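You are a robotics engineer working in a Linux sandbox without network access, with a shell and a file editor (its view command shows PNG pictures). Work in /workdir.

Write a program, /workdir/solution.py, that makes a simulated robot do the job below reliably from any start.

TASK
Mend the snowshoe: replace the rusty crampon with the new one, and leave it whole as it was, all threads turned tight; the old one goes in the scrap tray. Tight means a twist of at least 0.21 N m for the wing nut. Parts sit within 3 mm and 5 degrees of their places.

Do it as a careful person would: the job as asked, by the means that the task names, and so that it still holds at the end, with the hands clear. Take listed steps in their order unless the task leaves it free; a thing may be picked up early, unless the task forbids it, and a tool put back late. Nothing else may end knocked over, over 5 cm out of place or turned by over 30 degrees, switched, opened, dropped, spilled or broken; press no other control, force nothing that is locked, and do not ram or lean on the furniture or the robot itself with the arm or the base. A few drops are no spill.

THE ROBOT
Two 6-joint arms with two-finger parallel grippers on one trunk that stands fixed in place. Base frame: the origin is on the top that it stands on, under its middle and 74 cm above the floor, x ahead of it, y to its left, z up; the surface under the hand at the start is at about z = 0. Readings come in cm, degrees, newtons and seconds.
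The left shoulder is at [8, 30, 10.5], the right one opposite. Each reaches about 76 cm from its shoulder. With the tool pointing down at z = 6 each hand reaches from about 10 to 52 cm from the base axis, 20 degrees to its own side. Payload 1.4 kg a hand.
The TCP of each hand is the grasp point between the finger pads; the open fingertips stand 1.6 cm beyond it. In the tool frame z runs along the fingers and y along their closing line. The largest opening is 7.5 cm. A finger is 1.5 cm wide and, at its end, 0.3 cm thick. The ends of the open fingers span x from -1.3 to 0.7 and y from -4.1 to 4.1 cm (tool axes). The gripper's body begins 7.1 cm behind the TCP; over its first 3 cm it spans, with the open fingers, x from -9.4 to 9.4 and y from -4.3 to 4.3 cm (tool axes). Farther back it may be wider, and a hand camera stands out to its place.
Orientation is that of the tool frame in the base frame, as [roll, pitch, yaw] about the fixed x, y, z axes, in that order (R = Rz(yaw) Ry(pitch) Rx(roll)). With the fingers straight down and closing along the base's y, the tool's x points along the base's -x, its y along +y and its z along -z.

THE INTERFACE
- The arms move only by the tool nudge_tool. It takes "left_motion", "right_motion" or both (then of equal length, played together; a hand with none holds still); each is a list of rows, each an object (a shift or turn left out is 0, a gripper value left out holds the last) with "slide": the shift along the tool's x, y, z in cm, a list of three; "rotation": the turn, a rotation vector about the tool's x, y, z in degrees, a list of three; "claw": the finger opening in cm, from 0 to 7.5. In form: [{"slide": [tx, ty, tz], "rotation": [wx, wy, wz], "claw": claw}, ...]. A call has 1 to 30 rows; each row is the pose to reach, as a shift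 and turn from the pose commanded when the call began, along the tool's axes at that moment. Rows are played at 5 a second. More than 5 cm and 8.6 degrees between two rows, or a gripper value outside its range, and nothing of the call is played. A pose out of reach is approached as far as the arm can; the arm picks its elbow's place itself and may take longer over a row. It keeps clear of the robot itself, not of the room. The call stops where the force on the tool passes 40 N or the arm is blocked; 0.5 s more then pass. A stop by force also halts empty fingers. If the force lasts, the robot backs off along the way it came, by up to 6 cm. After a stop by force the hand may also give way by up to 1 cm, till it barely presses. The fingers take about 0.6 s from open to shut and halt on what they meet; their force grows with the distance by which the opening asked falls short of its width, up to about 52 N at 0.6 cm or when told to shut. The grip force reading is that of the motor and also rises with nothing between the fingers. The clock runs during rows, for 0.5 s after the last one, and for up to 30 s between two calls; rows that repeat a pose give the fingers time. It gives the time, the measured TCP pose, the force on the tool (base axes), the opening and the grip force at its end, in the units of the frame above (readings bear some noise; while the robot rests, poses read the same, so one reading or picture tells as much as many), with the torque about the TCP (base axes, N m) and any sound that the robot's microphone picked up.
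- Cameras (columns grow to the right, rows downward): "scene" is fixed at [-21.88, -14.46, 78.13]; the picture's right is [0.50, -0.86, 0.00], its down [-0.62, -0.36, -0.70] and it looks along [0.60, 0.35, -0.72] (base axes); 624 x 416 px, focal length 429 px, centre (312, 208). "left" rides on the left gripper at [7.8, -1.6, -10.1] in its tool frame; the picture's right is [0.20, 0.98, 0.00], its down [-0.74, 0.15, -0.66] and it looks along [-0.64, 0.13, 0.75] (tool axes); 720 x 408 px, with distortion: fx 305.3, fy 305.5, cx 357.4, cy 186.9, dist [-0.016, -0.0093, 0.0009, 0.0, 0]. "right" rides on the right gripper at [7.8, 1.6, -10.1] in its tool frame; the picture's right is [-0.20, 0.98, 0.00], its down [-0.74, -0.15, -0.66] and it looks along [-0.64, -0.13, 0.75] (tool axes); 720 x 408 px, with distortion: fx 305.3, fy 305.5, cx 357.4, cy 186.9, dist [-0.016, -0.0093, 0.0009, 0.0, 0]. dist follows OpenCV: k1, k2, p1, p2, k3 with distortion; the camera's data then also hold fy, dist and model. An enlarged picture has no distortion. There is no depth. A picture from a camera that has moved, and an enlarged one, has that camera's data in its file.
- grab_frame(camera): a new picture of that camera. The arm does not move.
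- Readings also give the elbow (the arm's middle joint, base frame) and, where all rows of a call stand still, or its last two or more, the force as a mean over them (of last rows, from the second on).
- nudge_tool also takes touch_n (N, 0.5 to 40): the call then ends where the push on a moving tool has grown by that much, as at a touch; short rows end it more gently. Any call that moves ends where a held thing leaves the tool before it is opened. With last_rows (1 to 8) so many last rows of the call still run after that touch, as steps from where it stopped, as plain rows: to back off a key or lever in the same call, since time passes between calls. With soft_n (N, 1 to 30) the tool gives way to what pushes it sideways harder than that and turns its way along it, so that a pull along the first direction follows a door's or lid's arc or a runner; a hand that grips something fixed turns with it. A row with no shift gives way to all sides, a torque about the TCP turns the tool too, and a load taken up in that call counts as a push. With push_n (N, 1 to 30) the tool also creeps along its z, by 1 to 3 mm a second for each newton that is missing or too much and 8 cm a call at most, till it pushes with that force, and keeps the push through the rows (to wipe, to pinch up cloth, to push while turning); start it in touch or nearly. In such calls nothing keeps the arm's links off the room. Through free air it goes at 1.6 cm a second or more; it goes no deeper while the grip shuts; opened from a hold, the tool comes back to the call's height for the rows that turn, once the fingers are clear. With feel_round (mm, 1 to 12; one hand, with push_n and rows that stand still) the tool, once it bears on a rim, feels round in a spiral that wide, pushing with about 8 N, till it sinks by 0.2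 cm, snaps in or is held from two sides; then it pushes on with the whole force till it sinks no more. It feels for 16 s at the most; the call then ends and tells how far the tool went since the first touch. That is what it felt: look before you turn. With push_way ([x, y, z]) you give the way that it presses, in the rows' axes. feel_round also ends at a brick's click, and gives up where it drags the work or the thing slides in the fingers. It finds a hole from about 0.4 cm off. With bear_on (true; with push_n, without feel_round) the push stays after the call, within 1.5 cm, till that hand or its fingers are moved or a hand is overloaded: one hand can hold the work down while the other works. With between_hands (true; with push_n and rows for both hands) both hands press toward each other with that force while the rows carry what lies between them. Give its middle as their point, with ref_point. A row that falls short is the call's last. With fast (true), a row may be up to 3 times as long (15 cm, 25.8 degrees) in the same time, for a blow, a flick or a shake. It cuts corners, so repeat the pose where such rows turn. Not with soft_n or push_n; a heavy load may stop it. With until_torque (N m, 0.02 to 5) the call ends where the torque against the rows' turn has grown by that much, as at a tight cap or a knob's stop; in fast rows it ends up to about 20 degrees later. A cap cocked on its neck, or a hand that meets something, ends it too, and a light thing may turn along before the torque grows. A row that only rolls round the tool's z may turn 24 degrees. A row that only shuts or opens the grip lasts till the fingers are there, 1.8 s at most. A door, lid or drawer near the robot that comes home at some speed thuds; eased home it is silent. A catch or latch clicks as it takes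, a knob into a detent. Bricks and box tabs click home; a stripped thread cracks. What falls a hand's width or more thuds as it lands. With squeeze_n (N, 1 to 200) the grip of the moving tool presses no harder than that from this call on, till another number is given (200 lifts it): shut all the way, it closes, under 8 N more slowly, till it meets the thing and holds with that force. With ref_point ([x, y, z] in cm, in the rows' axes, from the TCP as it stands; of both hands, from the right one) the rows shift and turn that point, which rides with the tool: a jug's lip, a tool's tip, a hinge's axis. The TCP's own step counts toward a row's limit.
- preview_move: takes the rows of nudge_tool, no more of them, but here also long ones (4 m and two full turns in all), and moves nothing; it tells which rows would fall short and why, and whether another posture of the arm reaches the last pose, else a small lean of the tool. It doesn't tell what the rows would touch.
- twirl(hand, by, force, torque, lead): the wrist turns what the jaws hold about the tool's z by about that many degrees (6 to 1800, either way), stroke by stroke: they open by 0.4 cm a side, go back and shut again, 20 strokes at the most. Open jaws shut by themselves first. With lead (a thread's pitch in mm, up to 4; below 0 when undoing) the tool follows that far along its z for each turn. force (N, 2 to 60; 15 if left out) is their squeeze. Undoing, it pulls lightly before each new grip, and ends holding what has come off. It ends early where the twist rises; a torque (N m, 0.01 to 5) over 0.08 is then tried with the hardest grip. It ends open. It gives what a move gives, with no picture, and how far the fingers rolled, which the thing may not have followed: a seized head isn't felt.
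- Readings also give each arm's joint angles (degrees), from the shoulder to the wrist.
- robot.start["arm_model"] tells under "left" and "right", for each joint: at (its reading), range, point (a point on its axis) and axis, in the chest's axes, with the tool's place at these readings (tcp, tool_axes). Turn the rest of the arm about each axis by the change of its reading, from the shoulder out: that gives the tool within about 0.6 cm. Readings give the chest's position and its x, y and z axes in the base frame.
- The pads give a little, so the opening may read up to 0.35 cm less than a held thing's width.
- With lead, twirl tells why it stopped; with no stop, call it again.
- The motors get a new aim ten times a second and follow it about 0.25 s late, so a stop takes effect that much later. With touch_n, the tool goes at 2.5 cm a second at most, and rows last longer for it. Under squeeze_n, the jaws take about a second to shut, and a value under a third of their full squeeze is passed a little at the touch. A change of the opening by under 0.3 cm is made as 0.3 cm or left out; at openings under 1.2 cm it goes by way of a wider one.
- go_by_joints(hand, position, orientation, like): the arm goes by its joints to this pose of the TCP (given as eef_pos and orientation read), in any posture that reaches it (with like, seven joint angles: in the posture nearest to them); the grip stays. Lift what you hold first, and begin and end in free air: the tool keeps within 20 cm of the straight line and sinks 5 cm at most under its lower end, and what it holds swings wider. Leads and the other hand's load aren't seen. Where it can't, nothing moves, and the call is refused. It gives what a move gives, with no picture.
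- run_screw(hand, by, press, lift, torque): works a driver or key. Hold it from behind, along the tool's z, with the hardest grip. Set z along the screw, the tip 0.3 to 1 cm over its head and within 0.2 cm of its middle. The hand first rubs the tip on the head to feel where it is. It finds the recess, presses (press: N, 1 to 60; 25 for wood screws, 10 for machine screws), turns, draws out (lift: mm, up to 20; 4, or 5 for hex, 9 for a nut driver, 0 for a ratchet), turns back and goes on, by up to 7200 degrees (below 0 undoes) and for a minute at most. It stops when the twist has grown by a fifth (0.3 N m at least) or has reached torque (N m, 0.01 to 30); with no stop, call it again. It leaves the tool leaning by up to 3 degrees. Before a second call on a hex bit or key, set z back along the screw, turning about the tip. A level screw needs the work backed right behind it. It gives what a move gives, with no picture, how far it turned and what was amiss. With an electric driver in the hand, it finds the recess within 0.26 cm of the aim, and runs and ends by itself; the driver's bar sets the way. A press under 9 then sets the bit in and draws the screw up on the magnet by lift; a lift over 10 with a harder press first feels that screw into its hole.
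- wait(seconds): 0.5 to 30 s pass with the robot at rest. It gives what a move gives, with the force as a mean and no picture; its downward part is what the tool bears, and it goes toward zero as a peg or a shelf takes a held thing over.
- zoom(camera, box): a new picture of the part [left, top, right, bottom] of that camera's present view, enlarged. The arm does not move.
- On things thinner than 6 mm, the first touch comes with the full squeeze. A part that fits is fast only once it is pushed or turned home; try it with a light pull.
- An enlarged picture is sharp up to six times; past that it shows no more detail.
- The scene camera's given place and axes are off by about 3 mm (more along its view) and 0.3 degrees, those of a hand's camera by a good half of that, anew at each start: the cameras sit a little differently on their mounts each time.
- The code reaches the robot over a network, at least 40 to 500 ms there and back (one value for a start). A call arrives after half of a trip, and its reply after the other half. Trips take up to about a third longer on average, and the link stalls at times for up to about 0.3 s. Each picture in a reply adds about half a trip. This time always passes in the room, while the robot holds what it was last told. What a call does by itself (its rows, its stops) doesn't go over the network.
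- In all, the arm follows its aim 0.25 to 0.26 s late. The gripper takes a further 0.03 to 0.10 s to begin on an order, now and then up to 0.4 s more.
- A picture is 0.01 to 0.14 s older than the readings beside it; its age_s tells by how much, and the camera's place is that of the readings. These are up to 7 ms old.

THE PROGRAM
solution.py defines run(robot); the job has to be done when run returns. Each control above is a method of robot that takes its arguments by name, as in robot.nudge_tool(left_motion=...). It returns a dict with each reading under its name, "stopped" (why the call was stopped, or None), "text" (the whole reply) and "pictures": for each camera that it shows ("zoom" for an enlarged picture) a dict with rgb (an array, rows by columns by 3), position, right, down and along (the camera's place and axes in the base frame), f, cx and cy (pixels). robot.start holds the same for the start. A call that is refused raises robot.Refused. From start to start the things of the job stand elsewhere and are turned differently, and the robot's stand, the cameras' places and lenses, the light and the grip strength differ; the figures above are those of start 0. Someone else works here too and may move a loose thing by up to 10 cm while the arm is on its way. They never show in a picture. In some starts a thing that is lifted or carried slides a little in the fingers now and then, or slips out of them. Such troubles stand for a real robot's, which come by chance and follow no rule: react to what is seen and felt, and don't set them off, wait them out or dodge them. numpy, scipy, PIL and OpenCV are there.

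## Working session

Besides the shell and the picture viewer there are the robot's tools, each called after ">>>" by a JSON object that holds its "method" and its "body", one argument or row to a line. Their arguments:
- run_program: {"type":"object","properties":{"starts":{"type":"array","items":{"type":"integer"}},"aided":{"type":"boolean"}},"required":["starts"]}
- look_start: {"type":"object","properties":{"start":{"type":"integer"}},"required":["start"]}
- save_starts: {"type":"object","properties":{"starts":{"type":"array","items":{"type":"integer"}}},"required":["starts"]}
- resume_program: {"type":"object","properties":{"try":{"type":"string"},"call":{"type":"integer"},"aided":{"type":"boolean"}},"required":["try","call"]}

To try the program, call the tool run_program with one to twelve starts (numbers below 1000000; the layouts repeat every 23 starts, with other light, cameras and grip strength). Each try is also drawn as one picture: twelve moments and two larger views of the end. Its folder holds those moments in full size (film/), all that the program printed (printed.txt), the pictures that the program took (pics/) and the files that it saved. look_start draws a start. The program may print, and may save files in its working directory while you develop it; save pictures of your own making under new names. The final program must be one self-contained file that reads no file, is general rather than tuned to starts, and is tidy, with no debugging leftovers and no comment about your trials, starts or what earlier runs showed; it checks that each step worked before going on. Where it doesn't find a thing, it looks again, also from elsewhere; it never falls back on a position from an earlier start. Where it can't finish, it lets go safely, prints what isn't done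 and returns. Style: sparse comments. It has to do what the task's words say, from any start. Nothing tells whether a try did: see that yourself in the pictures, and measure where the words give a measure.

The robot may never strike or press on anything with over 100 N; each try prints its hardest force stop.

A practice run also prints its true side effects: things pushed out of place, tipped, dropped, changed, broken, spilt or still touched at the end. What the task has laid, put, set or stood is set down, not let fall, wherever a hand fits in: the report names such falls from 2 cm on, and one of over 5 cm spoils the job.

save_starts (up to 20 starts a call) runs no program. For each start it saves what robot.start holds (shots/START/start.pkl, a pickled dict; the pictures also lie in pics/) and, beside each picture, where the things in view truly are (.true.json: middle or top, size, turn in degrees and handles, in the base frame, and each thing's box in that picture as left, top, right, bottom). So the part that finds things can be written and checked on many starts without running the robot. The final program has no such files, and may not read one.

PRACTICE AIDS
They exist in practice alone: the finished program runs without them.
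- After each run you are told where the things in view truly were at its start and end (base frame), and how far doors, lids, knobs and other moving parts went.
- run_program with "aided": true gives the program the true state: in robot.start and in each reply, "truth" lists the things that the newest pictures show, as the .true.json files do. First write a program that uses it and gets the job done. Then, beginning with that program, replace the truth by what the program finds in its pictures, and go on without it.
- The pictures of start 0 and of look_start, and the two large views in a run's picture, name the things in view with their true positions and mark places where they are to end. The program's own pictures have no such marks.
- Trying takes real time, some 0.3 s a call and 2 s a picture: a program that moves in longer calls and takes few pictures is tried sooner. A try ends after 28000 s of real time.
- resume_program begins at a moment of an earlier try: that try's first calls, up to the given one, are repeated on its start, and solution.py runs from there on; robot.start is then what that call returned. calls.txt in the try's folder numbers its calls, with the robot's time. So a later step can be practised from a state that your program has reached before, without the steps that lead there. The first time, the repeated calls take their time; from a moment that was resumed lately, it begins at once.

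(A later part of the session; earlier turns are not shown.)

View /workdir/v/m0.png

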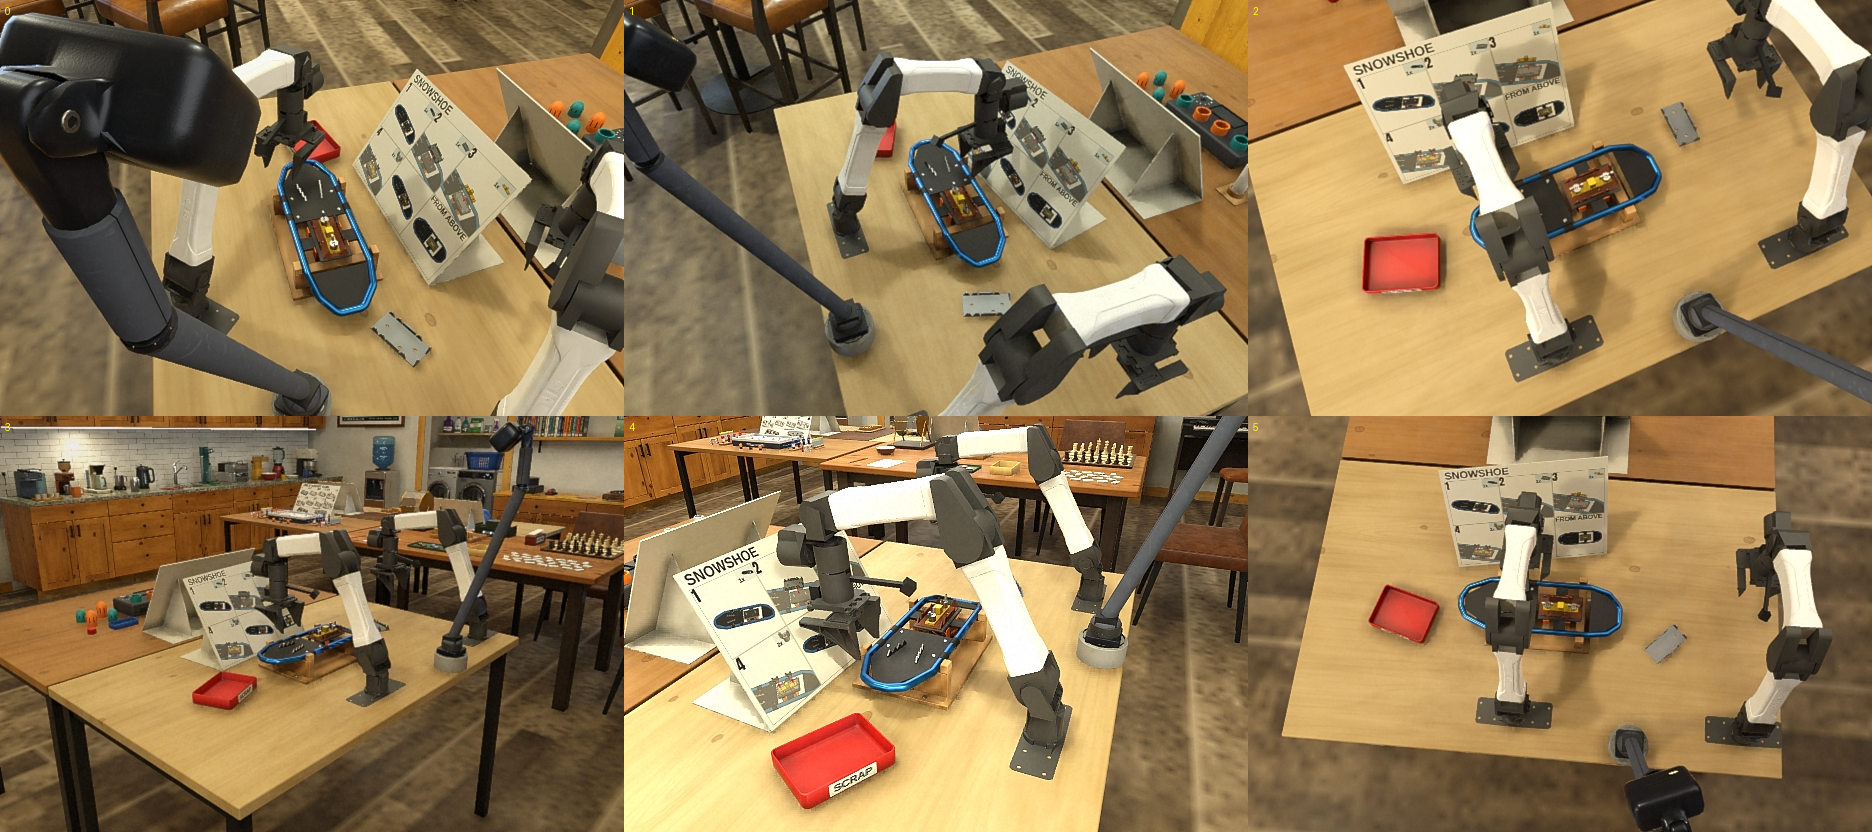

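View /workdir/v/m1.png

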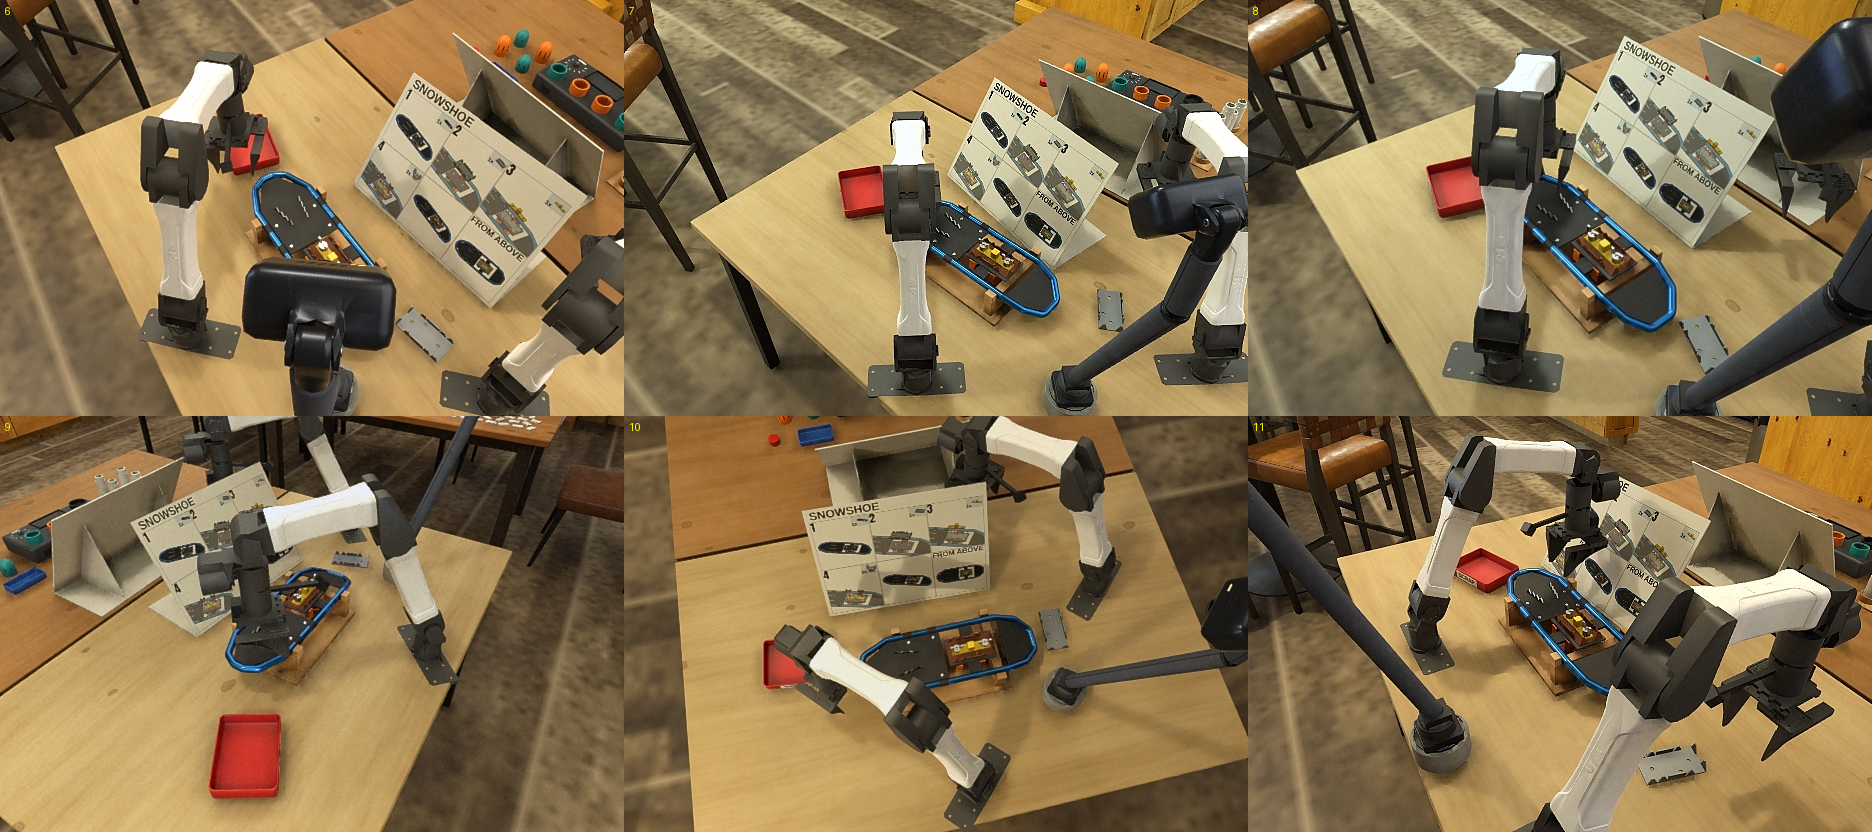

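View /workdir/v/m2.png

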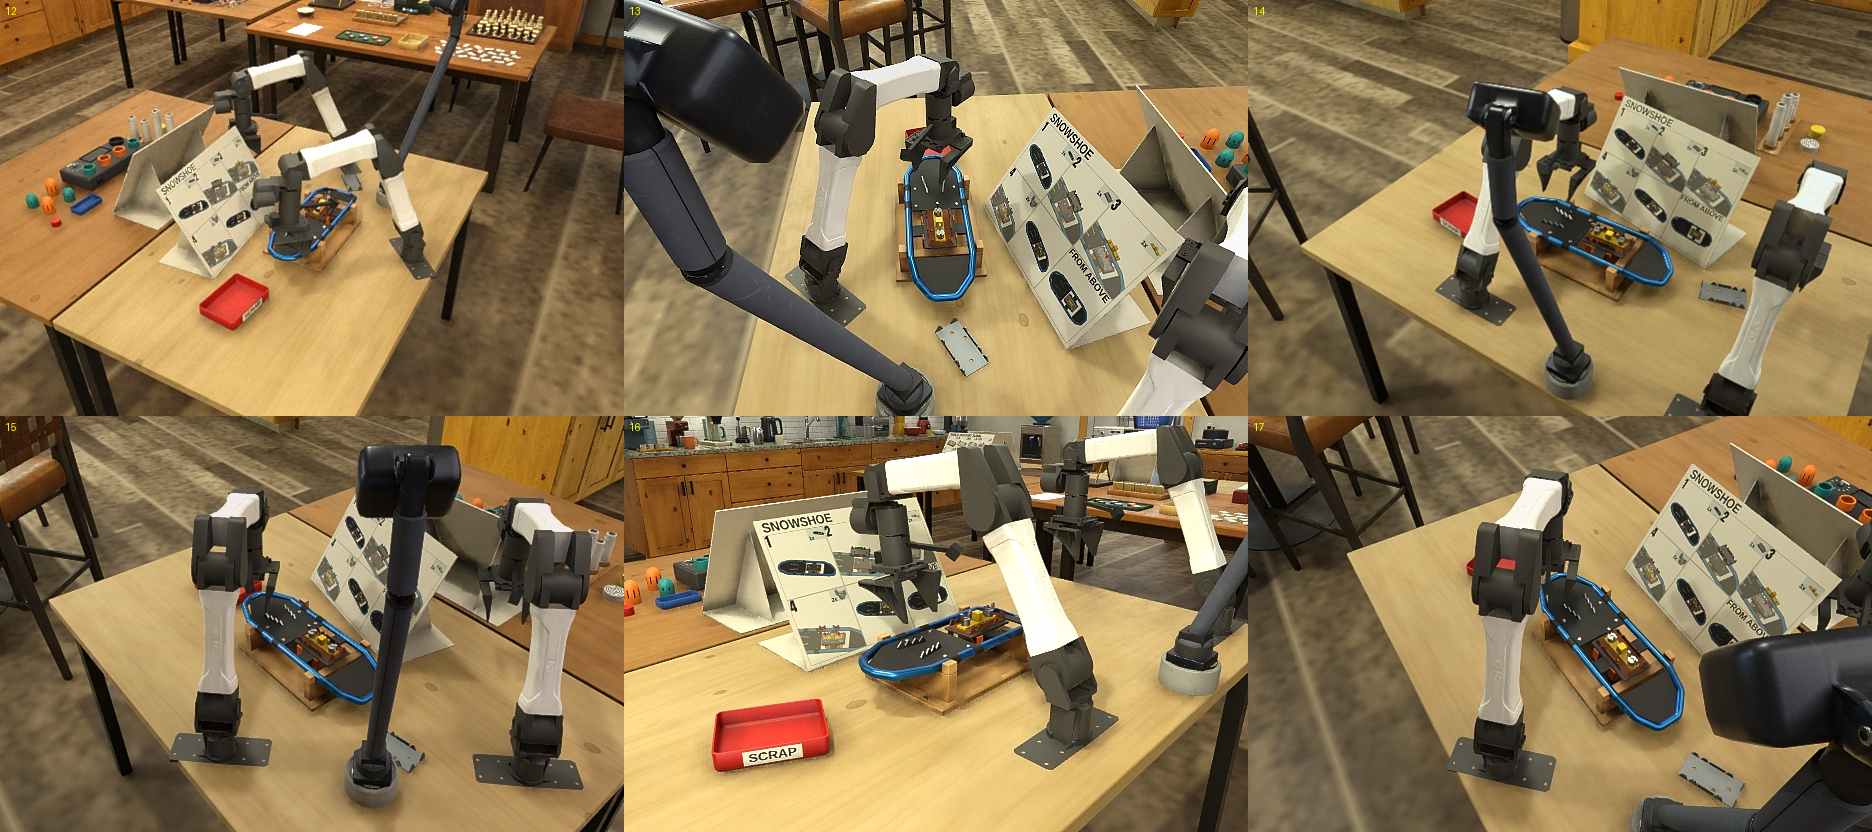

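View /workdir/v/m3.png

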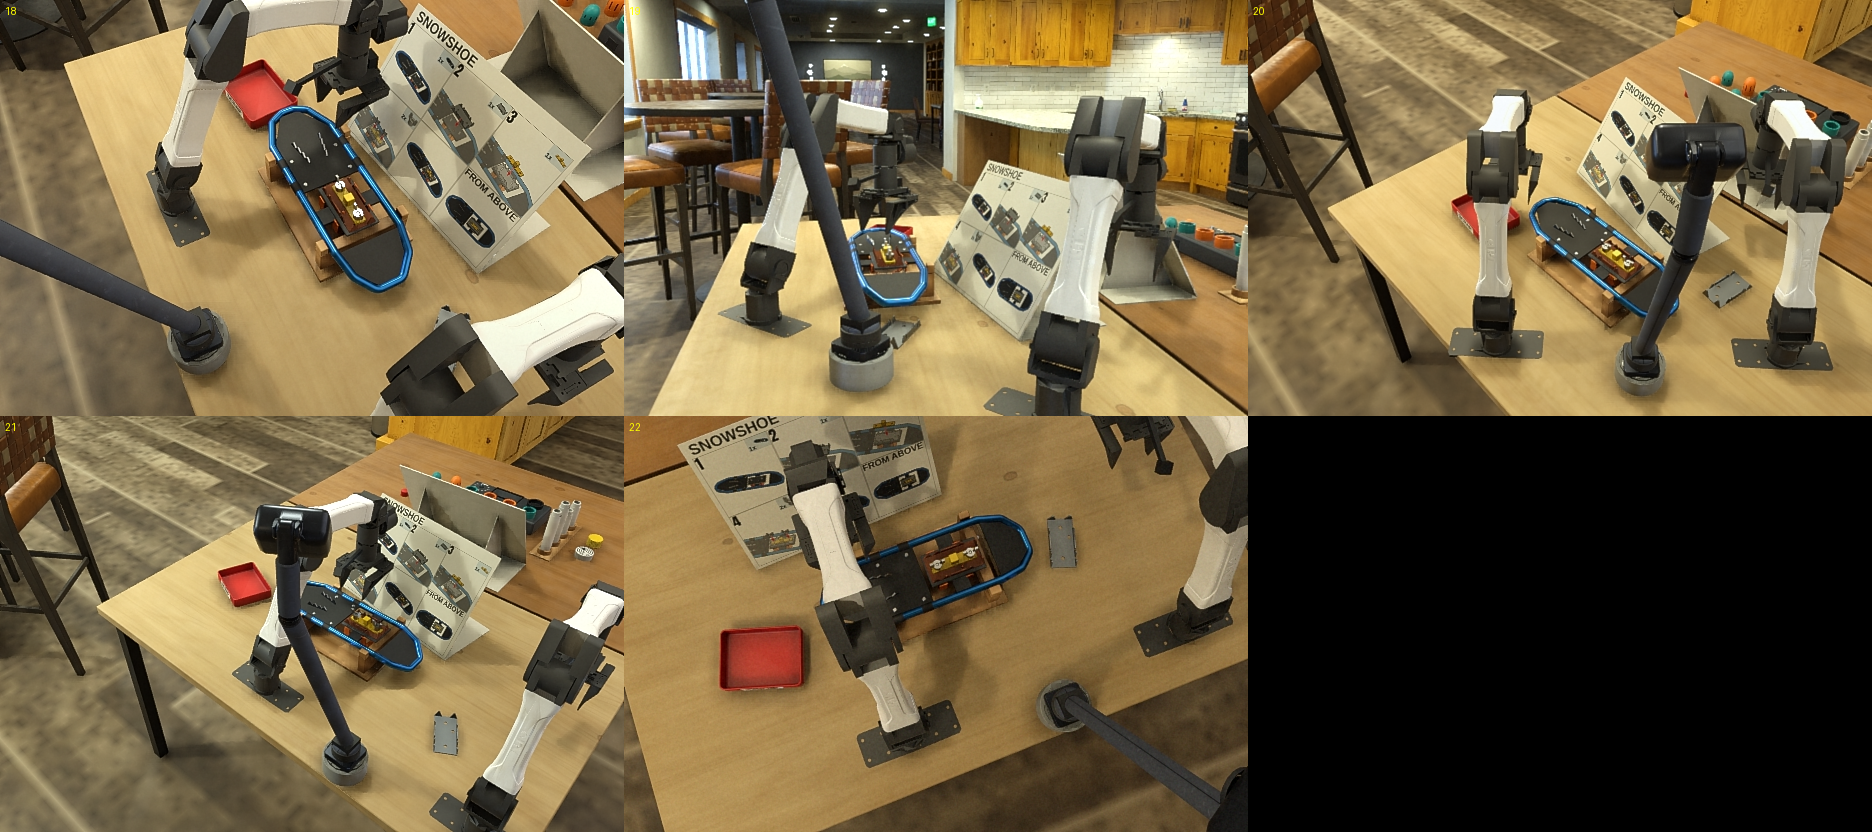

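```bash
cd /workdir; cat > solution.py <<'E'
import numpy as np
def proj(p, X):
    d=np.array(X)-p['position']
    z=d@p['along']
    return p['cx']+p['f']*(d@p['right'])/z, p['cy']+p['f']*(d@p['down'])/z, z
def run(robot):
    p=robot.start['pictures']['scene']
    tr=robot.start['truth']
    print(tr)
    things = tr if isinstance(tr,list) else tr['things']
    seen=set()
    for o in things:
        n=o['name']
        if n in ('rusty crampon','crampon','leaflet','snowshoe') and n not in seen:
            seen.add(n)
            u,v,z=proj(p,o['centre'])
            h={'rusty crampon':8,'crampon':8,'leaflet':22,'snowshoe':24}[n]*p['f']/z
            box=[max(0,u-h),max(0,v-h*.67),min(624,u+h),min(416,v+h*.67)]
            r=robot.zoom(camera='scene',box=[int(b) for b in box])
            print(n,box,r['text'],{k:(v if k!='rgb' else v.shape) for k,v in r['pictures']['zoom'].items()})
E
```

```text
(no output)
```

>>> {"method": "run_program", "body": {
  "starts": [6,22,4],
  "aided": true
}}

```text
start 6: the program ran to its end; ended at 1 s after 4 calls; force stops 0; side effects: none; picture: runs/003_start6/film.png
truly, at the start (base frame, cm): crampon middle [15.8, -16.1, 1.1], turned 55.0 degrees; clamp bar middle [23.7, 4.6, 9.3], turned -135.0 degrees; wing nut middle [26.1, 7.0, 9.9], turned -135.0 degrees; rusty crampon middle [23.7, 4.6, 8.9], turned -135.0 degrees; scrap top [56.0, 32.3, 0.4], turned -148.0 degrees; scrap tray middle [56.0, 32.3, 1.6], turned -148.0 degrees; snowshoe middle [27.5, 8.4, 6.0], turned -135.0 degrees; leaflet middle [44.6, -18.1, 13.3], turned -128.0 degrees
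truly, at the end (base frame, cm): crampon middle [15.8, -16.1, 1.1], turned 55.0 degrees; clamp bar middle [23.7, 4.6, 9.3], turned -135.0 degrees; wing nut middle [26.1, 7.0, 9.9], turned -135.0 degrees; rusty crampon middle [23.7, 4.6, 8.9], turned -135.0 degrees; scrap top [56.0, 32.3, 0.4], turned -148.0 degrees; scrap tray middle [56.0, 32.3, 1.6], turned -148.0 degrees; snowshoe middle [27.5, 8.4, 6.0], turned -135.0 degrees; leaflet middle [44.6, -18.1, 13.3], turned -128.0 degrees
}, {'name': 'wing nut', 'centre': [26.1, 7.0, 9.9], 'size': [3.0, 1.7, 2.5], 'yaw': -135.0, 'tilt': 0, 'foot_top_z': [8.6, 11.1]}, {'name': 'rusty crampon', 'centre': [23.7, 4.6, 8.9], 'size': [10.8, 5.4, 2.1], 'yaw': -135.0, 'tilt': 0, 'foot_top_z': [7.8, 9.9]}, {'name': 'scrap', 'top': [56.0, 32.3, 0.4], 'size': [15.4, 11.4], 'yaw': -148.0}, {'name': 'scrap tray', 'centre': [56.0, 32.3, 1.6], 'size': [16.0, 12.0, 3.2], 'yaw': -148.0, 'tilt': 0, 'foot_top_z': [0.0, 3.2]}, {'name': 'snowshoe', 'centre': [27.5, 8.4, 6.0], 'size': [44.8, 15.7, 7.4], 'yaw': -135.0, 'tilt': 0, 'foot_top_z': [2.3, 9.8]}, {'name': 'leaflet', 'centre': [44.6, -18.1, 13.3], 'size': [42.0, 19.3, 26.5], 'yaw': -128.0, 'tilt': 0, 'foot_top_z': [0.0, 26.5]}]
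crampon [np.float64(384.5069068797103), np.float64(306.1310298496828), np.float64(464.8948463779824), np.float64(359.9909493135251)] 7.80 times; it has an f, cx and cy of its own {'position': array([-26.35,  -2.35,  99.74]), 'right': array([ 0.2135, -0.9769,  0.    ]), 'down': array([-0.8022, -0.1753, -0.5707]), 'along': array([ 0.5576,  0.1218, -0.8211]), 'f': 4029.8, 'cx': -561.6, 'cy': -763.1, 'age_s': 0.044, 'rgb': (416, 624, 3)}
rusty crampon [np.float64(291.48568931259416), np.float64(233.563996008481), np.float64(371.46779629651957), np.float64(287.15200768771103)] 7.70 times; it has an f, cx and cy of its own {'position': array([-26.35,  -2.35,  99.74]), 'right': array([ 0.2135, -0.9769,  0.    ]), 'down': array([-0.8022, -0.1753, -0.5707]), 'along': array([ 0.5576,  0.1218, -0.8211]), 'f': 3980.0, 'cx': 165.6, 'cy': -192.6, 'age_s': 0.031, 'rgb': (416, 624, 3)}
snowshoe [np.float64(202.27177269474873), np.float64(171.4368329484609), np.float64(431.2230265973018), np.float64(324.8341730631714)] 2.72 times; it has an f, cx and cy of its own {'position': array([-26.35,  -2.35,  99.74]), 'right': array([ 0.2135, -0.9769,  0.    ]), 'down': array([-0.8022, -0.1753, -0.5707]), 'along': array([ 0.5576,  0.1218, -0.8211]), 'f': 1404.7, 'cx': 299.8, 'cy': 100.6, 'age_s': 0.042, 'rgb': (416, 624, 3)}
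leaflet [np.float64(352.5882404605725), np.float64(114.95330409652782), np.float64(561.8550063693128), np.float64(255.16203725538384)] 2.95 times; it has an f, cx and cy of its own {'position': array([-26.35,  -2.35,  99.74]), 'right': array([ 0.2135, -0.9769,  0.    ]), 'down': array([-0.8022, -0.1753, -0.5707]), 'along': array([ 0.5576,  0.1218, -0.8211]), 'f': 1524.3, 'cx': -114.3, 'cy': 277.3, 'age_s': 0.043, 'rgb': (416, 624, 3)}

start 22: the program ran to its end; ended at 1 s after 4 calls; force stops 0; side effects: none; picture: runs/003_start22/film.png
truly, at the start (base frame, cm): crampon middle [31.2, -13.9, 1.1], turned -19.0 degrees; clamp bar middle [33.5, 10.0, 9.3], turned -90.0 degrees; wing nut middle [33.5, 13.4, 9.9], turned -90.0 degrees; wing nut middle [33.5, 6.6, 9.9], turned -90.0 degrees; rusty crampon middle [33.5, 10.0, 8.9], turned -90.0 degrees; scrap top [30.2, 51.9, 0.4], turned -108.0 degrees; snowshoe middle [33.5, 15.4, 6.0], turned -90.0 degrees; leaflet middle [59.1, 27.2, 13.3], turned -88.0 degrees; scrap tray middle [30.2, 51.9, 1.6], turned -108.0 degrees
truly, at the end (base frame, cm): crampon middle [31.2, -13.9, 1.1], turned -19.0 degrees; clamp bar middle [33.5, 10.0, 9.3], turned -90.0 degrees; wing nut middle [33.5, 13.4, 9.9], turned -90.0 degrees; wing nut middle [33.5, 6.6, 9.9], turned -90.0 degrees; rusty crampon middle [33.5, 10.0, 8.9], turned -90.0 degrees; scrap top [30.2, 51.9, 0.4], turned -108.0 degrees; snowshoe middle [33.5, 15.4, 6.0], turned -90.0 degrees; leaflet middle [59.1, 27.2, 13.3], turned -88.0 degrees; scrap tray middle [30.2, 51.9, 1.6], turned -108.0 degrees
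t': 0, 'foot_top_z': [8.6, 11.1]}, {'name': 'wing nut', 'centre': [33.5, 6.6, 9.9], 'size': [3.0, 1.7, 2.5], 'yaw': -90.0, 'tilt': 0, 'foot_top_z': [8.6, 11.1]}, {'name': 'rusty crampon', 'centre': [33.5, 10.0, 8.9], 'size': [10.8, 5.4, 2.1], 'yaw': -90.0, 'tilt': 0, 'foot_top_z': [7.8, 9.9]}, {'name': 'scrap', 'top': [30.2, 51.9, 0.4], 'size': [15.4, 11.4], 'yaw': -108.0}, {'name': 'snowshoe', 'centre': [33.5, 15.4, 6.0], 'size': [44.8, 15.7, 7.4], 'yaw': -90.0, 'tilt': 0, 'foot_top_z': [2.3, 9.8]}, {'name': 'leaflet', 'centre': [59.1, 27.2, 13.3], 'size': [42.0, 19.3, 26.5], 'yaw': -88.0, 'tilt': 0, 'foot_top_z': [0.0, 26.5]}, {'name': 'scrap tray', 'centre': [30.2, 51.9, 1.6], 'size': [16.0, 12.0, 3.2], 'yaw': -108.0, 'tilt': 0, 'foot_top_z': [0.0, 3.2]}]
crampon [np.float64(401.61899803051773), np.float64(101.32613109682732), np.float64(477.80364332517837), np.float64(152.36984344424994)] 8.16 times; it has an f, cx and cy of its own {'position': array([  3.66,  25.59, 113.39]), 'right': array([-0.3625, -0.932 ,  0.    ]), 'down': array([-0.9137,  0.3554, -0.1973]), 'along': array([ 0.1839, -0.0715, -0.9803]), 'f': 4582.1, 'cx': -723.9, 'cy': 872.8, 'age_s': 0.094, 'rgb': (416, 624, 3)}
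rusty crampon [np.float64(289.91441619648833), np.float64(117.59116213844425), np.float64(372.3402267304101), np.float64(172.81645519617183)] 7.52 times; it has an f, cx and cy of its own {'position': array([  3.66,  25.59, 113.39]), 'right': array([-0.3625, -0.932 ,  0.    ]), 'down': array([-0.9137,  0.3554, -0.1973]), 'along': array([ 0.1839, -0.0715, -0.9803]), 'f': 4223.3, 'cx': 172.9, 'cy': 685.4, 'age_s': 0.1, 'rgb': (416, 624, 3)}
snowshoe [np.float64(184.4358657105536), np.float64(78.12656972771278), np.float64(426.26437251047355), np.float64(240.15166928365915)] 2.57 times; it has an f, cx and cy of its own {'position': array([  3.66,  25.59, 113.39]), 'right': array([-0.3625, -0.932 ,  0.    ]), 'down': array([-0.9137,  0.3554, -0.1973]), 'along': array([ 0.1839, -0.0715, -0.9803]), 'f': 1442.5, 'cx': 330.0, 'cy': 333.8, 'age_s': 0.106, 'rgb': (416, 624, 3)}
leaflet [np.float64(85.66857538024917), 0, np.float64(314.0894278339905), np.float64(127.0373865261827)] 2.73 times; it has an f, cx and cy of its own {'position': array([  3.66,  25.59, 113.39]), 'right': array([-0.3625, -0.932 ,  0.    ]), 'down': array([-0.9137,  0.3554, -0.1973]), 'along': array([ 0.1839, -0.0715, -0.9803]), 'f': 1530.7, 'cx': 618.6, 'cy': 566.8, 'age_s': 0.079, 'rgb': (416, 624, 3)}

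start 4: the program ran to its end; ended at 1 s after 4 calls; force stops 0; side effects: none; picture: runs/003_start4/film.png
truly, at the start (base frame, cm): crampon middle [27.2, -26.8, 1.1], turned -63.0 degrees; clamp bar middle [33.5, 10.0, 9.3], turned -90.0 degrees; wing nut middle [33.5, 13.4, 9.9], turned -90.0 degrees; wing nut middle [33.5, 6.6, 9.9], turned -90.0 degrees; rusty crampon middle [33.5, 10.0, 8.9], turned -90.0 degrees; scrap top [35.1, 49.5, 0.4], turned -120.0 degrees; snowshoe middle [33.5, 15.4, 6.0], turned -90.0 degrees; leaflet middle [57.2, 25.6, 13.3], turned -94.0 degrees; scrap tray middle [35.1, 49.5, 1.6], turned -120.0 degrees
truly, at the end (base frame, cm): crampon middle [27.2, -26.8, 1.1], turned -63.0 degrees; clamp bar middle [33.5, 10.0, 9.3], turned -90.0 degrees; wing nut middle [33.5, 13.4, 9.9], turned -90.0 degrees; wing nut middle [33.5, 6.6, 9.9], turned -90.0 degrees; rusty crampon middle [33.5, 10.0, 8.9], turned -90.0 degrees; scrap top [35.1, 49.5, 0.4], turned -120.0 degrees; snowshoe middle [33.5, 15.4, 6.0], turned -90.0 degrees; leaflet middle [57.2, 25.6, 13.3], turned -94.0 degrees; scrap tray middle [35.1, 49.5, 1.6], turned -120.0 degrees
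1]}, {'name': 'wing nut', 'centre': [33.5, 6.6, 9.9], 'size': [3.0, 1.7, 2.5], 'yaw': -90.0, 'tilt': 0, 'foot_top_z': [8.6, 11.1]}, {'name': 'rusty crampon', 'centre': [33.5, 10.0, 8.9], 'size': [10.8, 5.4, 2.1], 'yaw': -90.0, 'tilt': 0, 'foot_top_z': [7.8, 9.9]}, {'name': 'scrap', 'top': [35.1, 49.5, 0.4], 'size': [15.4, 11.4], 'yaw': -120.0}, {'name': 'snowshoe', 'centre': [33.5, 15.4, 6.0], 'size': [44.8, 15.7, 7.4], 'yaw': -90.0, 'tilt': 0, 'foot_top_z': [2.3, 9.8]}, {'name': 'leaflet', 'centre': [57.2, 25.6, 13.3], 'size': [42.0, 19.3, 26.5], 'yaw': -94.0, 'tilt': 0, 'foot_top_z': [0.0, 26.5]}, {'name': 'scrap tray', 'centre': [35.1, 49.5, 1.6], 'size': [16.0, 12.0, 3.2], 'yaw': -120.0, 'tilt': 0, 'foot_top_z': [0.0, 3.2]}]
crampon [np.float64(357.16994446717115), np.float64(150.1941039032455), np.float64(415.26433731882696), np.float64(189.11734711385492)] 10.67 times; it has an f, cx and cy of its own {'position': array([ -2.59, 100.02,  58.44]), 'right': array([-0.9256, -0.3786,  0.    ]), 'down': array([-0.1796,  0.4391, -0.8803]), 'along': array([ 0.3332, -0.8148, -0.4744]), 'f': 5439.6, 'cx': -477.3, 'cy': 618.7, 'age_s': 0.049, 'rgb': (416, 624, 3)}
rusty crampon [np.float64(277.69561055468427), np.float64(171.65256128894663), np.float64(352.6437668208553), np.float64(221.8678259872812)] 8.32 times; it has an f, cx and cy of its own {'position': array([ -2.59, 100.02,  58.44]), 'right': array([-0.9256, -0.3786,  0.    ]), 'down': array([-0.1796,  0.4391, -0.8803]), 'along': array([ 0.3332, -0.8148, -0.4744]), 'f': 4242.9, 'cx': 291.2, 'cy': 307.8, 'age_s': 0.106, 'rgb': (416, 624, 3)}
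snowshoe [np.float64(189.7758216967041), np.float64(142.68852246221343), np.float64(421.0440843789058), np.float64(297.6382584592886)] 2.68 times; it has an f, cx and cy of its own {'position': array([ -2.59, 100.02,  58.44]), 'right': array([-0.9256, -0.3786,  0.    ]), 'down': array([-0.1796,  0.4391, -0.8803]), 'along': array([ 0.3332, -0.8148, -0.4744]), 'f': 1368.7, 'cx': 330.8, 'cy': 177.1, 'age_s': 0.105, 'rgb': (416, 624, 3)}
leaflet [np.float64(66.10592361611096), np.float64(115.87957188244123), np.float64(286.16231846082906), np.float64(263.3173564284024)] 2.81 times; it has an f, cx and cy of its own {'position': array([ -2.59, 100.02,  58.44]), 'right': array([-0.9256, -0.3786,  0.    ]), 'down': array([-0.1796,  0.4391, -0.8803]), 'along': array([ 0.3332, -0.8148, -0.4744]), 'f': 1433.4, 'cx': 694.3, 'cy': 261.4, 'age_s': 0.084, 'rgb': (416, 624, 3)}
```

```bash
cd /workdir; ls runs/003_start6 runs/003_start6/pics; cat runs/003_start6/calls.txt; cat > tile.py <<'E'
import sys
from PIL import Image, ImageDraw
out=sys.argv[1]; cols=int(sys.argv[2]); fs=sys.argv[3:]
ims=[Image.open(f).convert('RGB') for f in fs]
w=max(i.width for i in ims); h=max(i.height for i in ims)
rows=(len(ims)+cols-1)//cols
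M=Image.new('RGB',(w*cols,h*rows))
for j,(im,f) in enumerate(zip(ims,fs)):
    ImageDraw.Draw(im).text((3,3),f[-40:],fill=(255,255,0))
    M.paste(im,(w*(j%cols),h*(j//cols)))
M.save(out)
E
python3 tile.py v/a.png 3 runs/003_start6/pics/*zoom*.png runs/003_start22/pics/*zoom*.png runs/003_start4/pics/*zoom*.png
```

```text
runs/003_start6:
calls.txt
film
film.png
pics
printed.txt
solution.py

runs/003_start6/pics:
000_left.json
000_left.png
000_right.json
000_right.png
000_scene.json
000_scene.png
001_zoom.json
001_zoom.png
002_zoom.json
002_zoom.png
003_zoom.json
003_zoom.png
004_zoom.json
004_zoom.png
1 0.1 s zoom
2 0.3 s zoom
3 0.5 s zoom
4 0.7 s zoom
```

View /workdir/v/a.png

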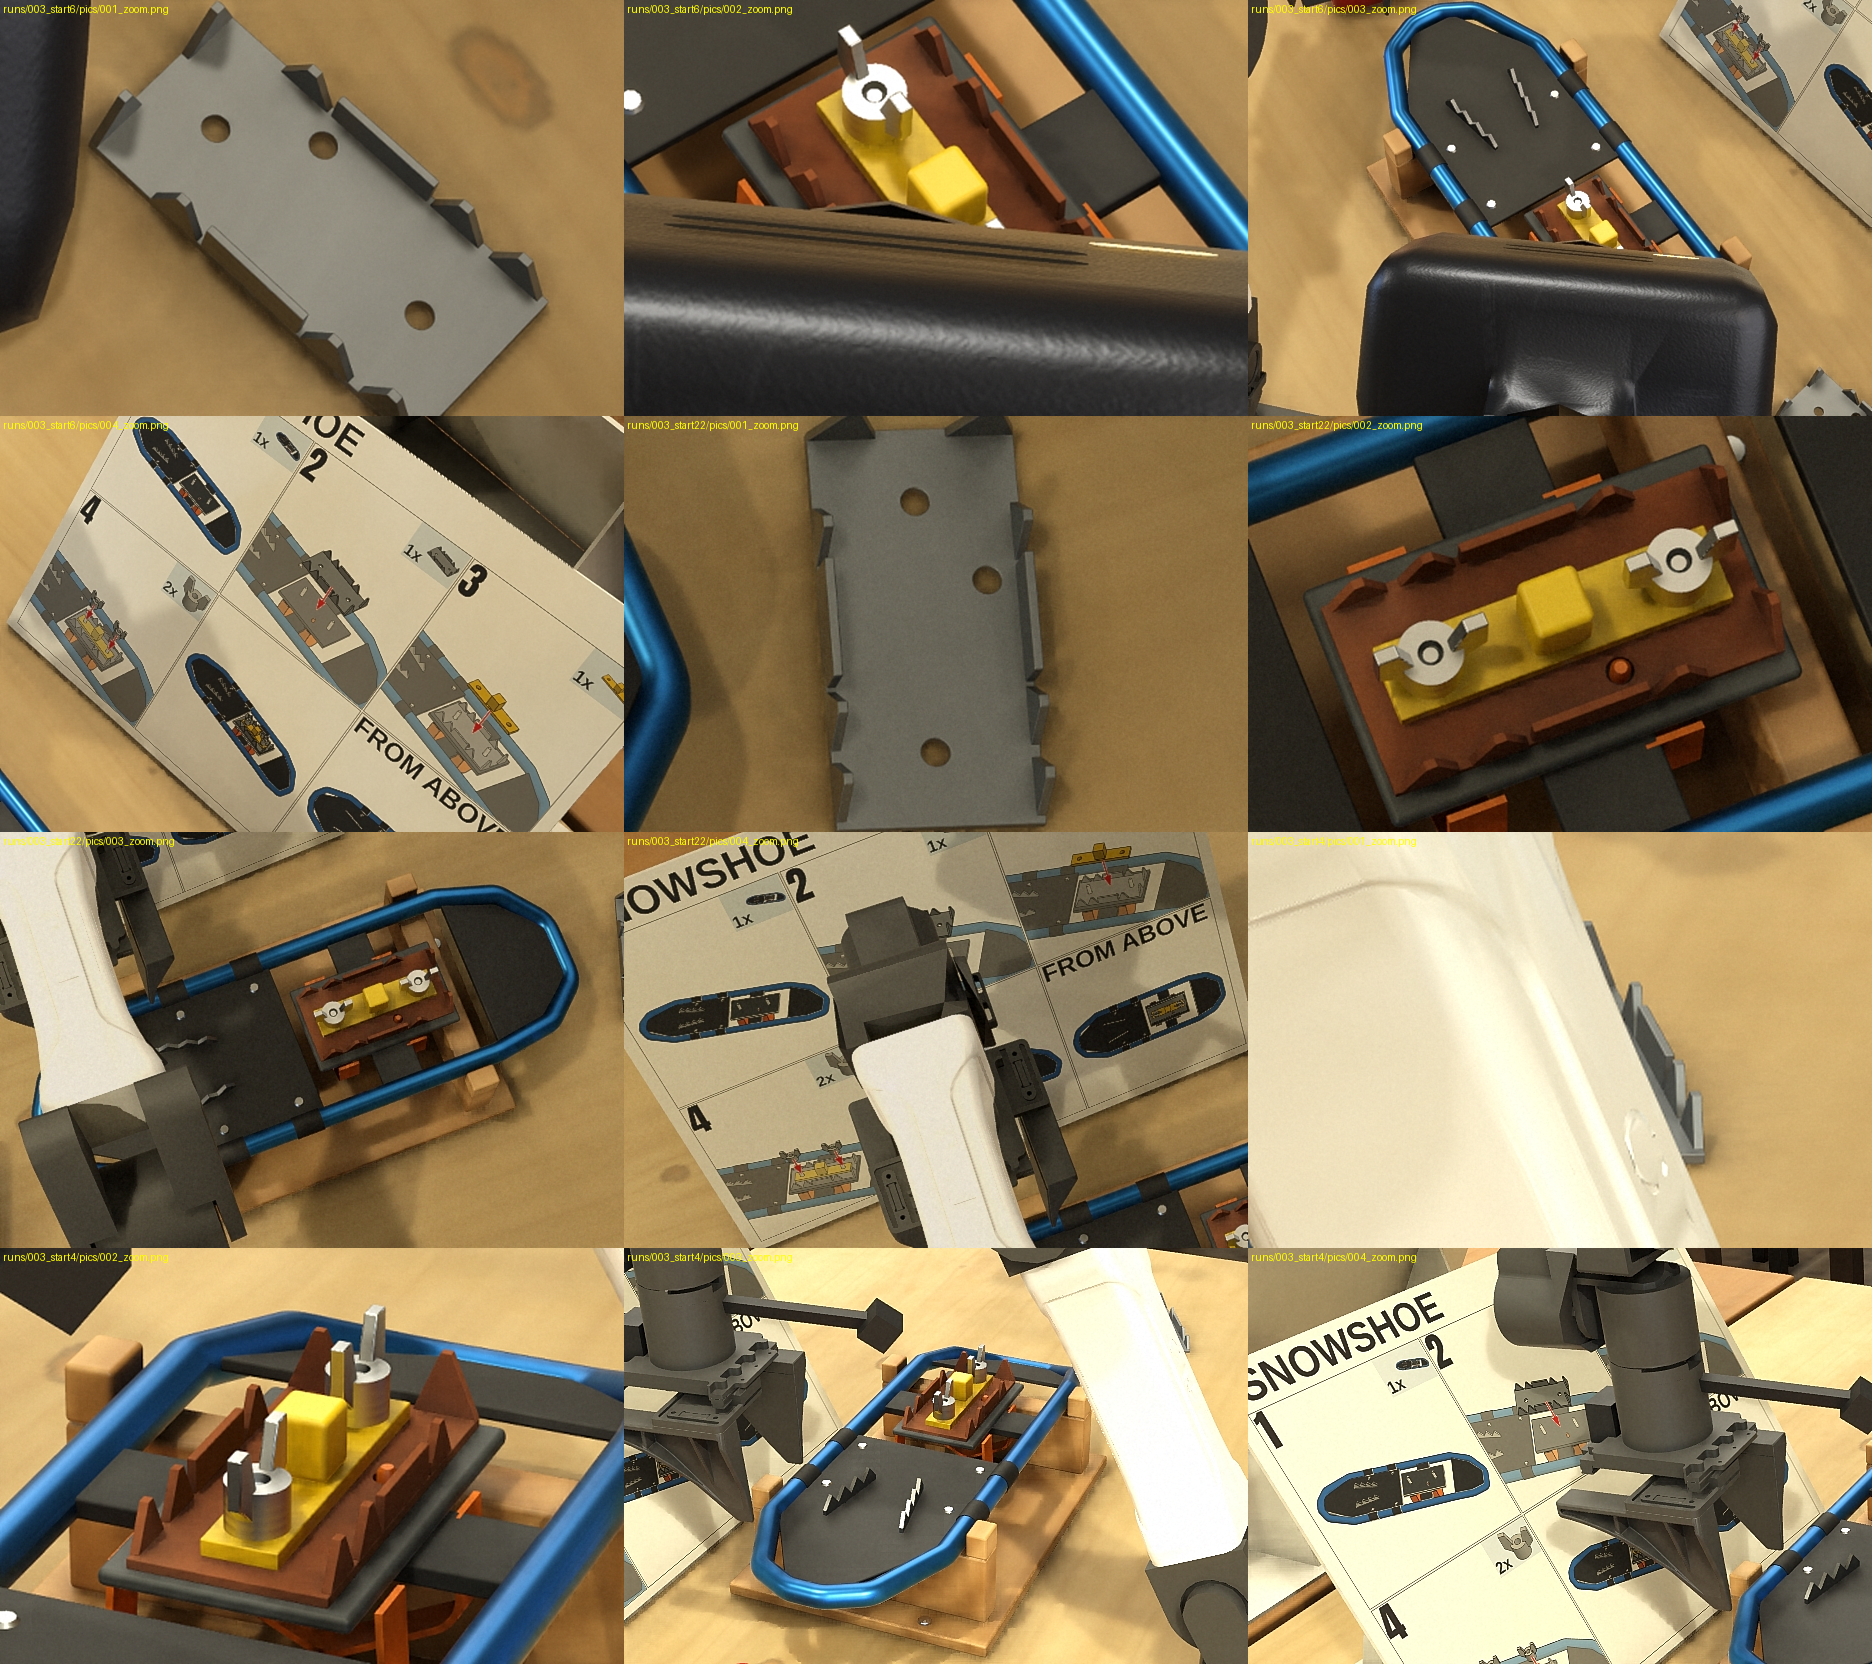

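```bash
cd /workdir; cat > base.py <<'E'
import numpy as np, pickle, os
from scipy.spatial.transform import Rotation as Rot
def Rv(v): return Rot.from_rotvec(v, degrees=True).as_matrix()
def vR(R): return Rot.from_matrix(R).as_rotvec(degrees=True)
def Rz(a): return Rv([0,0,a])
def down(look, lean=0):
    return Rz(look) @ Rv([0,-lean,0]) @ np.diag([-1.,1,-1])
def pose(r,h):
    return Rot.from_euler('xyz', r[h+'_orientation'], degrees=True).as_matrix(), np.array(r[h+'_eef_pos'],float)
def short(r,h='left'):
    return f"t={r.get('clock')} p={r[h+'_eef_pos']} o={r[h+'_orientation']} F={r[h+'_contact_force']} T={r[h+'_ft_torque']} gap={r[h+'_finger_gap']} g={r[h+'_gripper_force']} q={r[h+'_joint angles']} stop={r['stopped']}"
class Arm:
    def __init__(s, robot, h):
        s.robot=robot; s.h=h; s.r=robot.start; s.R,s.p=pose(s.r,h)
    def rows(s, poses, claw=None, **kw):
        rows=[]
        for R,p in poses:
            row={'slide':[float(x) for x in s.R.T@(np.array(p)-s.p)],'rotation':[float(x) for x in vR(s.R.T@R)]}
            if claw is not None: row['claw']=claw
            rows.append(row)
        s.r=s.robot.nudge_tool(**{s.h+'_motion':rows},**kw)
        s.R,s.p=poses[-1][0],np.array(poses[-1][1],float)
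        return s.r
    def to(s,R,p,claw=None,step=2.5,astep=8,**kw):
        p=np.array(p,float); w=vR(s.R.T@R)
        n=int(max(1,np.ceil(np.linalg.norm(p-s.p)/step),np.ceil(np.linalg.norm(w)/astep)))
        ps=[(s.R@Rv(w*k/n), s.p+(p-s.p)*k/n) for k in range(1,n+1)]
        for i in range(0,n,30): r=s.rows(ps[i:i+30],claw,**kw)
        return r
E
cat > e1.py <<'E'
def run(robot):
    print(os.getcwd(), os.path.exists('/workdir/base.py'))
    L=Arm(robot,'left')
    r=L.to(down(0),[36,28,16])
    print(r['text']); print(r.keys(), r['pictures'].keys())
    r=L.to(down(-90),[33.5,12,16]); print(short(r))
    r=robot.grab_frame(camera='left'); print(r['text'])
    r=robot.grab_frame(camera='scene')
    for d in [(0.2,0,0)]*5+[(-0.2,0,0)]*5+[(0,0.2,0)]*5+[(0,-0.2,0)]*5+[(0,0,-0.2)]*5+[(0,0,0.2)]*5:
        r=L.to(L.R,L.p+d); print(np.round(L.p,2),short(r))
E
cat base.py e1.py > solution.py
```

```text
(no output)
```

>>> {"method": "run_program", "body": {
  "starts": [4]
}}

```text
start 4: the program ran to its end; ended at 30 s after 34 calls; force stops 0; side effects: none; picture: runs/004_start4/film.png
truly, at the start (base frame, cm): crampon middle [27.2, -26.8, 1.1], turned -63.0 degrees; clamp bar middle [33.5, 10.0, 9.3], turned -90.0 degrees; wing nut middle [33.5, 13.4, 9.9], turned -90.0 degrees; wing nut middle [33.5, 6.6, 9.9], turned -90.0 degrees; rusty crampon middle [33.5, 10.0, 8.9], turned -90.0 degrees; scrap top [35.1, 49.5, 0.4], turned -120.0 degrees; snowshoe middle [33.5, 15.4, 6.0], turned -90.0 degrees; leaflet middle [57.2, 25.6, 13.3], turned -94.0 degrees; scrap tray middle [35.1, 49.5, 1.6], turned -120.0 degrees
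truly, at the end (base frame, cm): crampon middle [27.2, -26.8, 1.1], turned -63.0 degrees; clamp bar middle [33.5, 10.0, 9.3], turned -90.0 degrees; wing nut middle [33.5, 13.4, 9.9], turned -90.0 degrees; wing nut middle [33.5, 6.6, 9.9], turned -90.0 degrees; rusty crampon middle [33.5, 10.0, 8.9], turned -90.0 degrees; scrap top [35.1, 49.5, 0.4], turned -120.0 degrees; snowshoe middle [33.5, 15.4, 6.0], turned -90.0 degrees; leaflet middle [57.2, 25.6, 13.3], turned -94.0 degrees; scrap tray middle [35.1, 49.5, 1.6], turned -120.0 degrees
.41, 12.76, 15.76] o=[-179.4, -0.4, 90.0] F=[-0.9, 1.3, -0.9] T=[0.0, -0.03, -0.03] gap=7.51 g=0.1 q=[38.3, 18.5, 0.0, 75.7, 86.6, 89.9, -51.7] stop=None
[33.5 12.4 16. ] t=19.6 p=[33.51, 12.62, 15.88] o=[-179.7, -0.1, 90.0] F=[-3.4, 3.8, -3.0] T=[0.02, 0.03, 0.0] gap=7.51 g=0.1 q=[38.3, 18.5, 0.0, 75.3, 86.5, 89.9, -51.7] stop=None
[33.5 12.2 16. ] t=20.5 p=[33.52, 12.41, 16.02] o=[180.0, 0.1, 89.9] F=[-2.5, 1.7, -1.5] T=[0.0, 0.01, -0.02] gap=7.51 g=0.1 q=[38.6, 18.5, 0.0, 74.9, 86.5, 89.9, -51.5] stop=None
[33.5 12.  16. ] t=21.3 p=[33.54, 12.19, 16.0] o=[180.0, 0.1, 89.9] F=[-3.4, 3.3, -2.2] T=[-0.01, -0.02, -0.02] gap=7.51 g=0.0 q=[38.8, 18.8, 0.0, 74.5, 86.6, 89.9, -51.2] stop=None
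[33.5 12.  15.8] t=22.1 p=[33.62, 12.16, 16.02] o=[179.8, 0.3, 90.0] F=[0.9, -0.3, 2.0] T=[0.03, 0.07, 0.0] gap=7.51 g=0.1 q=[38.8, 18.8, 0.0, 74.5, 86.3, 89.9, -51.2] stop=None
[33.5 12.  15.6] t=22.9 p=[33.61, 12.1, 15.93] o=[179.8, 0.3, 89.9] F=[0.5, -0.6, 1.5] T=[0.01, 0.05, -0.03] gap=7.51 g=0.0 q=[38.9, 18.8, 0.0, 74.7, 86.1, 89.9, -51.2] stop=None
[33.5 12.  15.4] t=23.8 p=[33.61, 12.06, 15.77] o=[179.8, 0.3, 89.9] F=[1.7, -0.2, 0.7] T=[0.01, 0.06, -0.03] gap=7.51 g=0.1 q=[38.9, 18.8, 0.0, 75.0, 85.8, 89.9, -51.2] stop=None
[33.5 12.  15.2] t=24.6 p=[33.58, 12.09, 15.4] o=[180.0, 0.1, 89.9] F=[-0.1, -0.2, 2.4] T=[0.01, 0.04, -0.01] gap=7.51 g=0.1 q=[38.9, 18.8, 0.0, 75.9, 85.1, 89.9, -51.2] stop=None
[33.5 12.  15. ] t=25.4 p=[33.61, 12.05, 15.23] o=[179.9, 0.2, 89.9] F=[1.7, -0.7, 1.5] T=[0.04, 0.02, -0.05] gap=7.51 g=0.1 q=[38.9, 18.8, 0.0, 76.3, 84.7, 89.9, -51.1] stop=None
[33.5 12.  15.2] t=26.4 p=[33.6, 12.08, 15.24] o=[180.0, 0.1, 89.9] F=[0.7, 1.4, -1.9] T=[0.0, -0.02, 0.01] gap=7.51 g=0.1 q=[38.9, 18.8, 0.0, 76.3, 84.8, 89.9, -51.1] stop=None
[33.5 12.  15.4] t=27.2 p=[33.57, 12.08, 15.31] o=[180.0, 0.1, 89.9] F=[0.7, 0.6, -1.5] T=[0.0, -0.05, -0.05] gap=7.51 g=0.0 q=[39.0, 18.8, 0.0, 76.2, 85.0, 89.9, -51.1] stop=None
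[33.5 12.  15.6] t=28.0 p=[33.52, 12.14, 15.43] o=[-179.9, 0.0, 89.9] F=[-2.1, 2.0, -2.7] T=[-0.04, 0.01, -0.04] gap=7.51 g=0.1 q=[38.9, 18.8, 0.0, 75.9, 85.4, 89.9, -51.1] stop=None
[33.5 12.  15.8] t=28.8 p=[33.53, 12.19, 15.73] o=[-179.9, 0.0, 90.0] F=[-3.7, 3.1, -3.4] T=[-0.02, -0.04, 0.01] gap=7.51 g=0.2 q=[38.9, 18.8, 0.0, 75.2, 86.0, 89.9, -51.2] stop=None
[33.5 12.  16. ] t=29.6 p=[33.63, 12.09, 16.0] o=[179.8, 0.3, 89.9] F=[-2.4, 2.7, -2.3] T=[-0.03, -0.04, -0.01] gap=7.51 g=0.1 q=[38.9, 18.9, 0.0, 74.4, 86.4, 89.9, -51.2] stop=None
```

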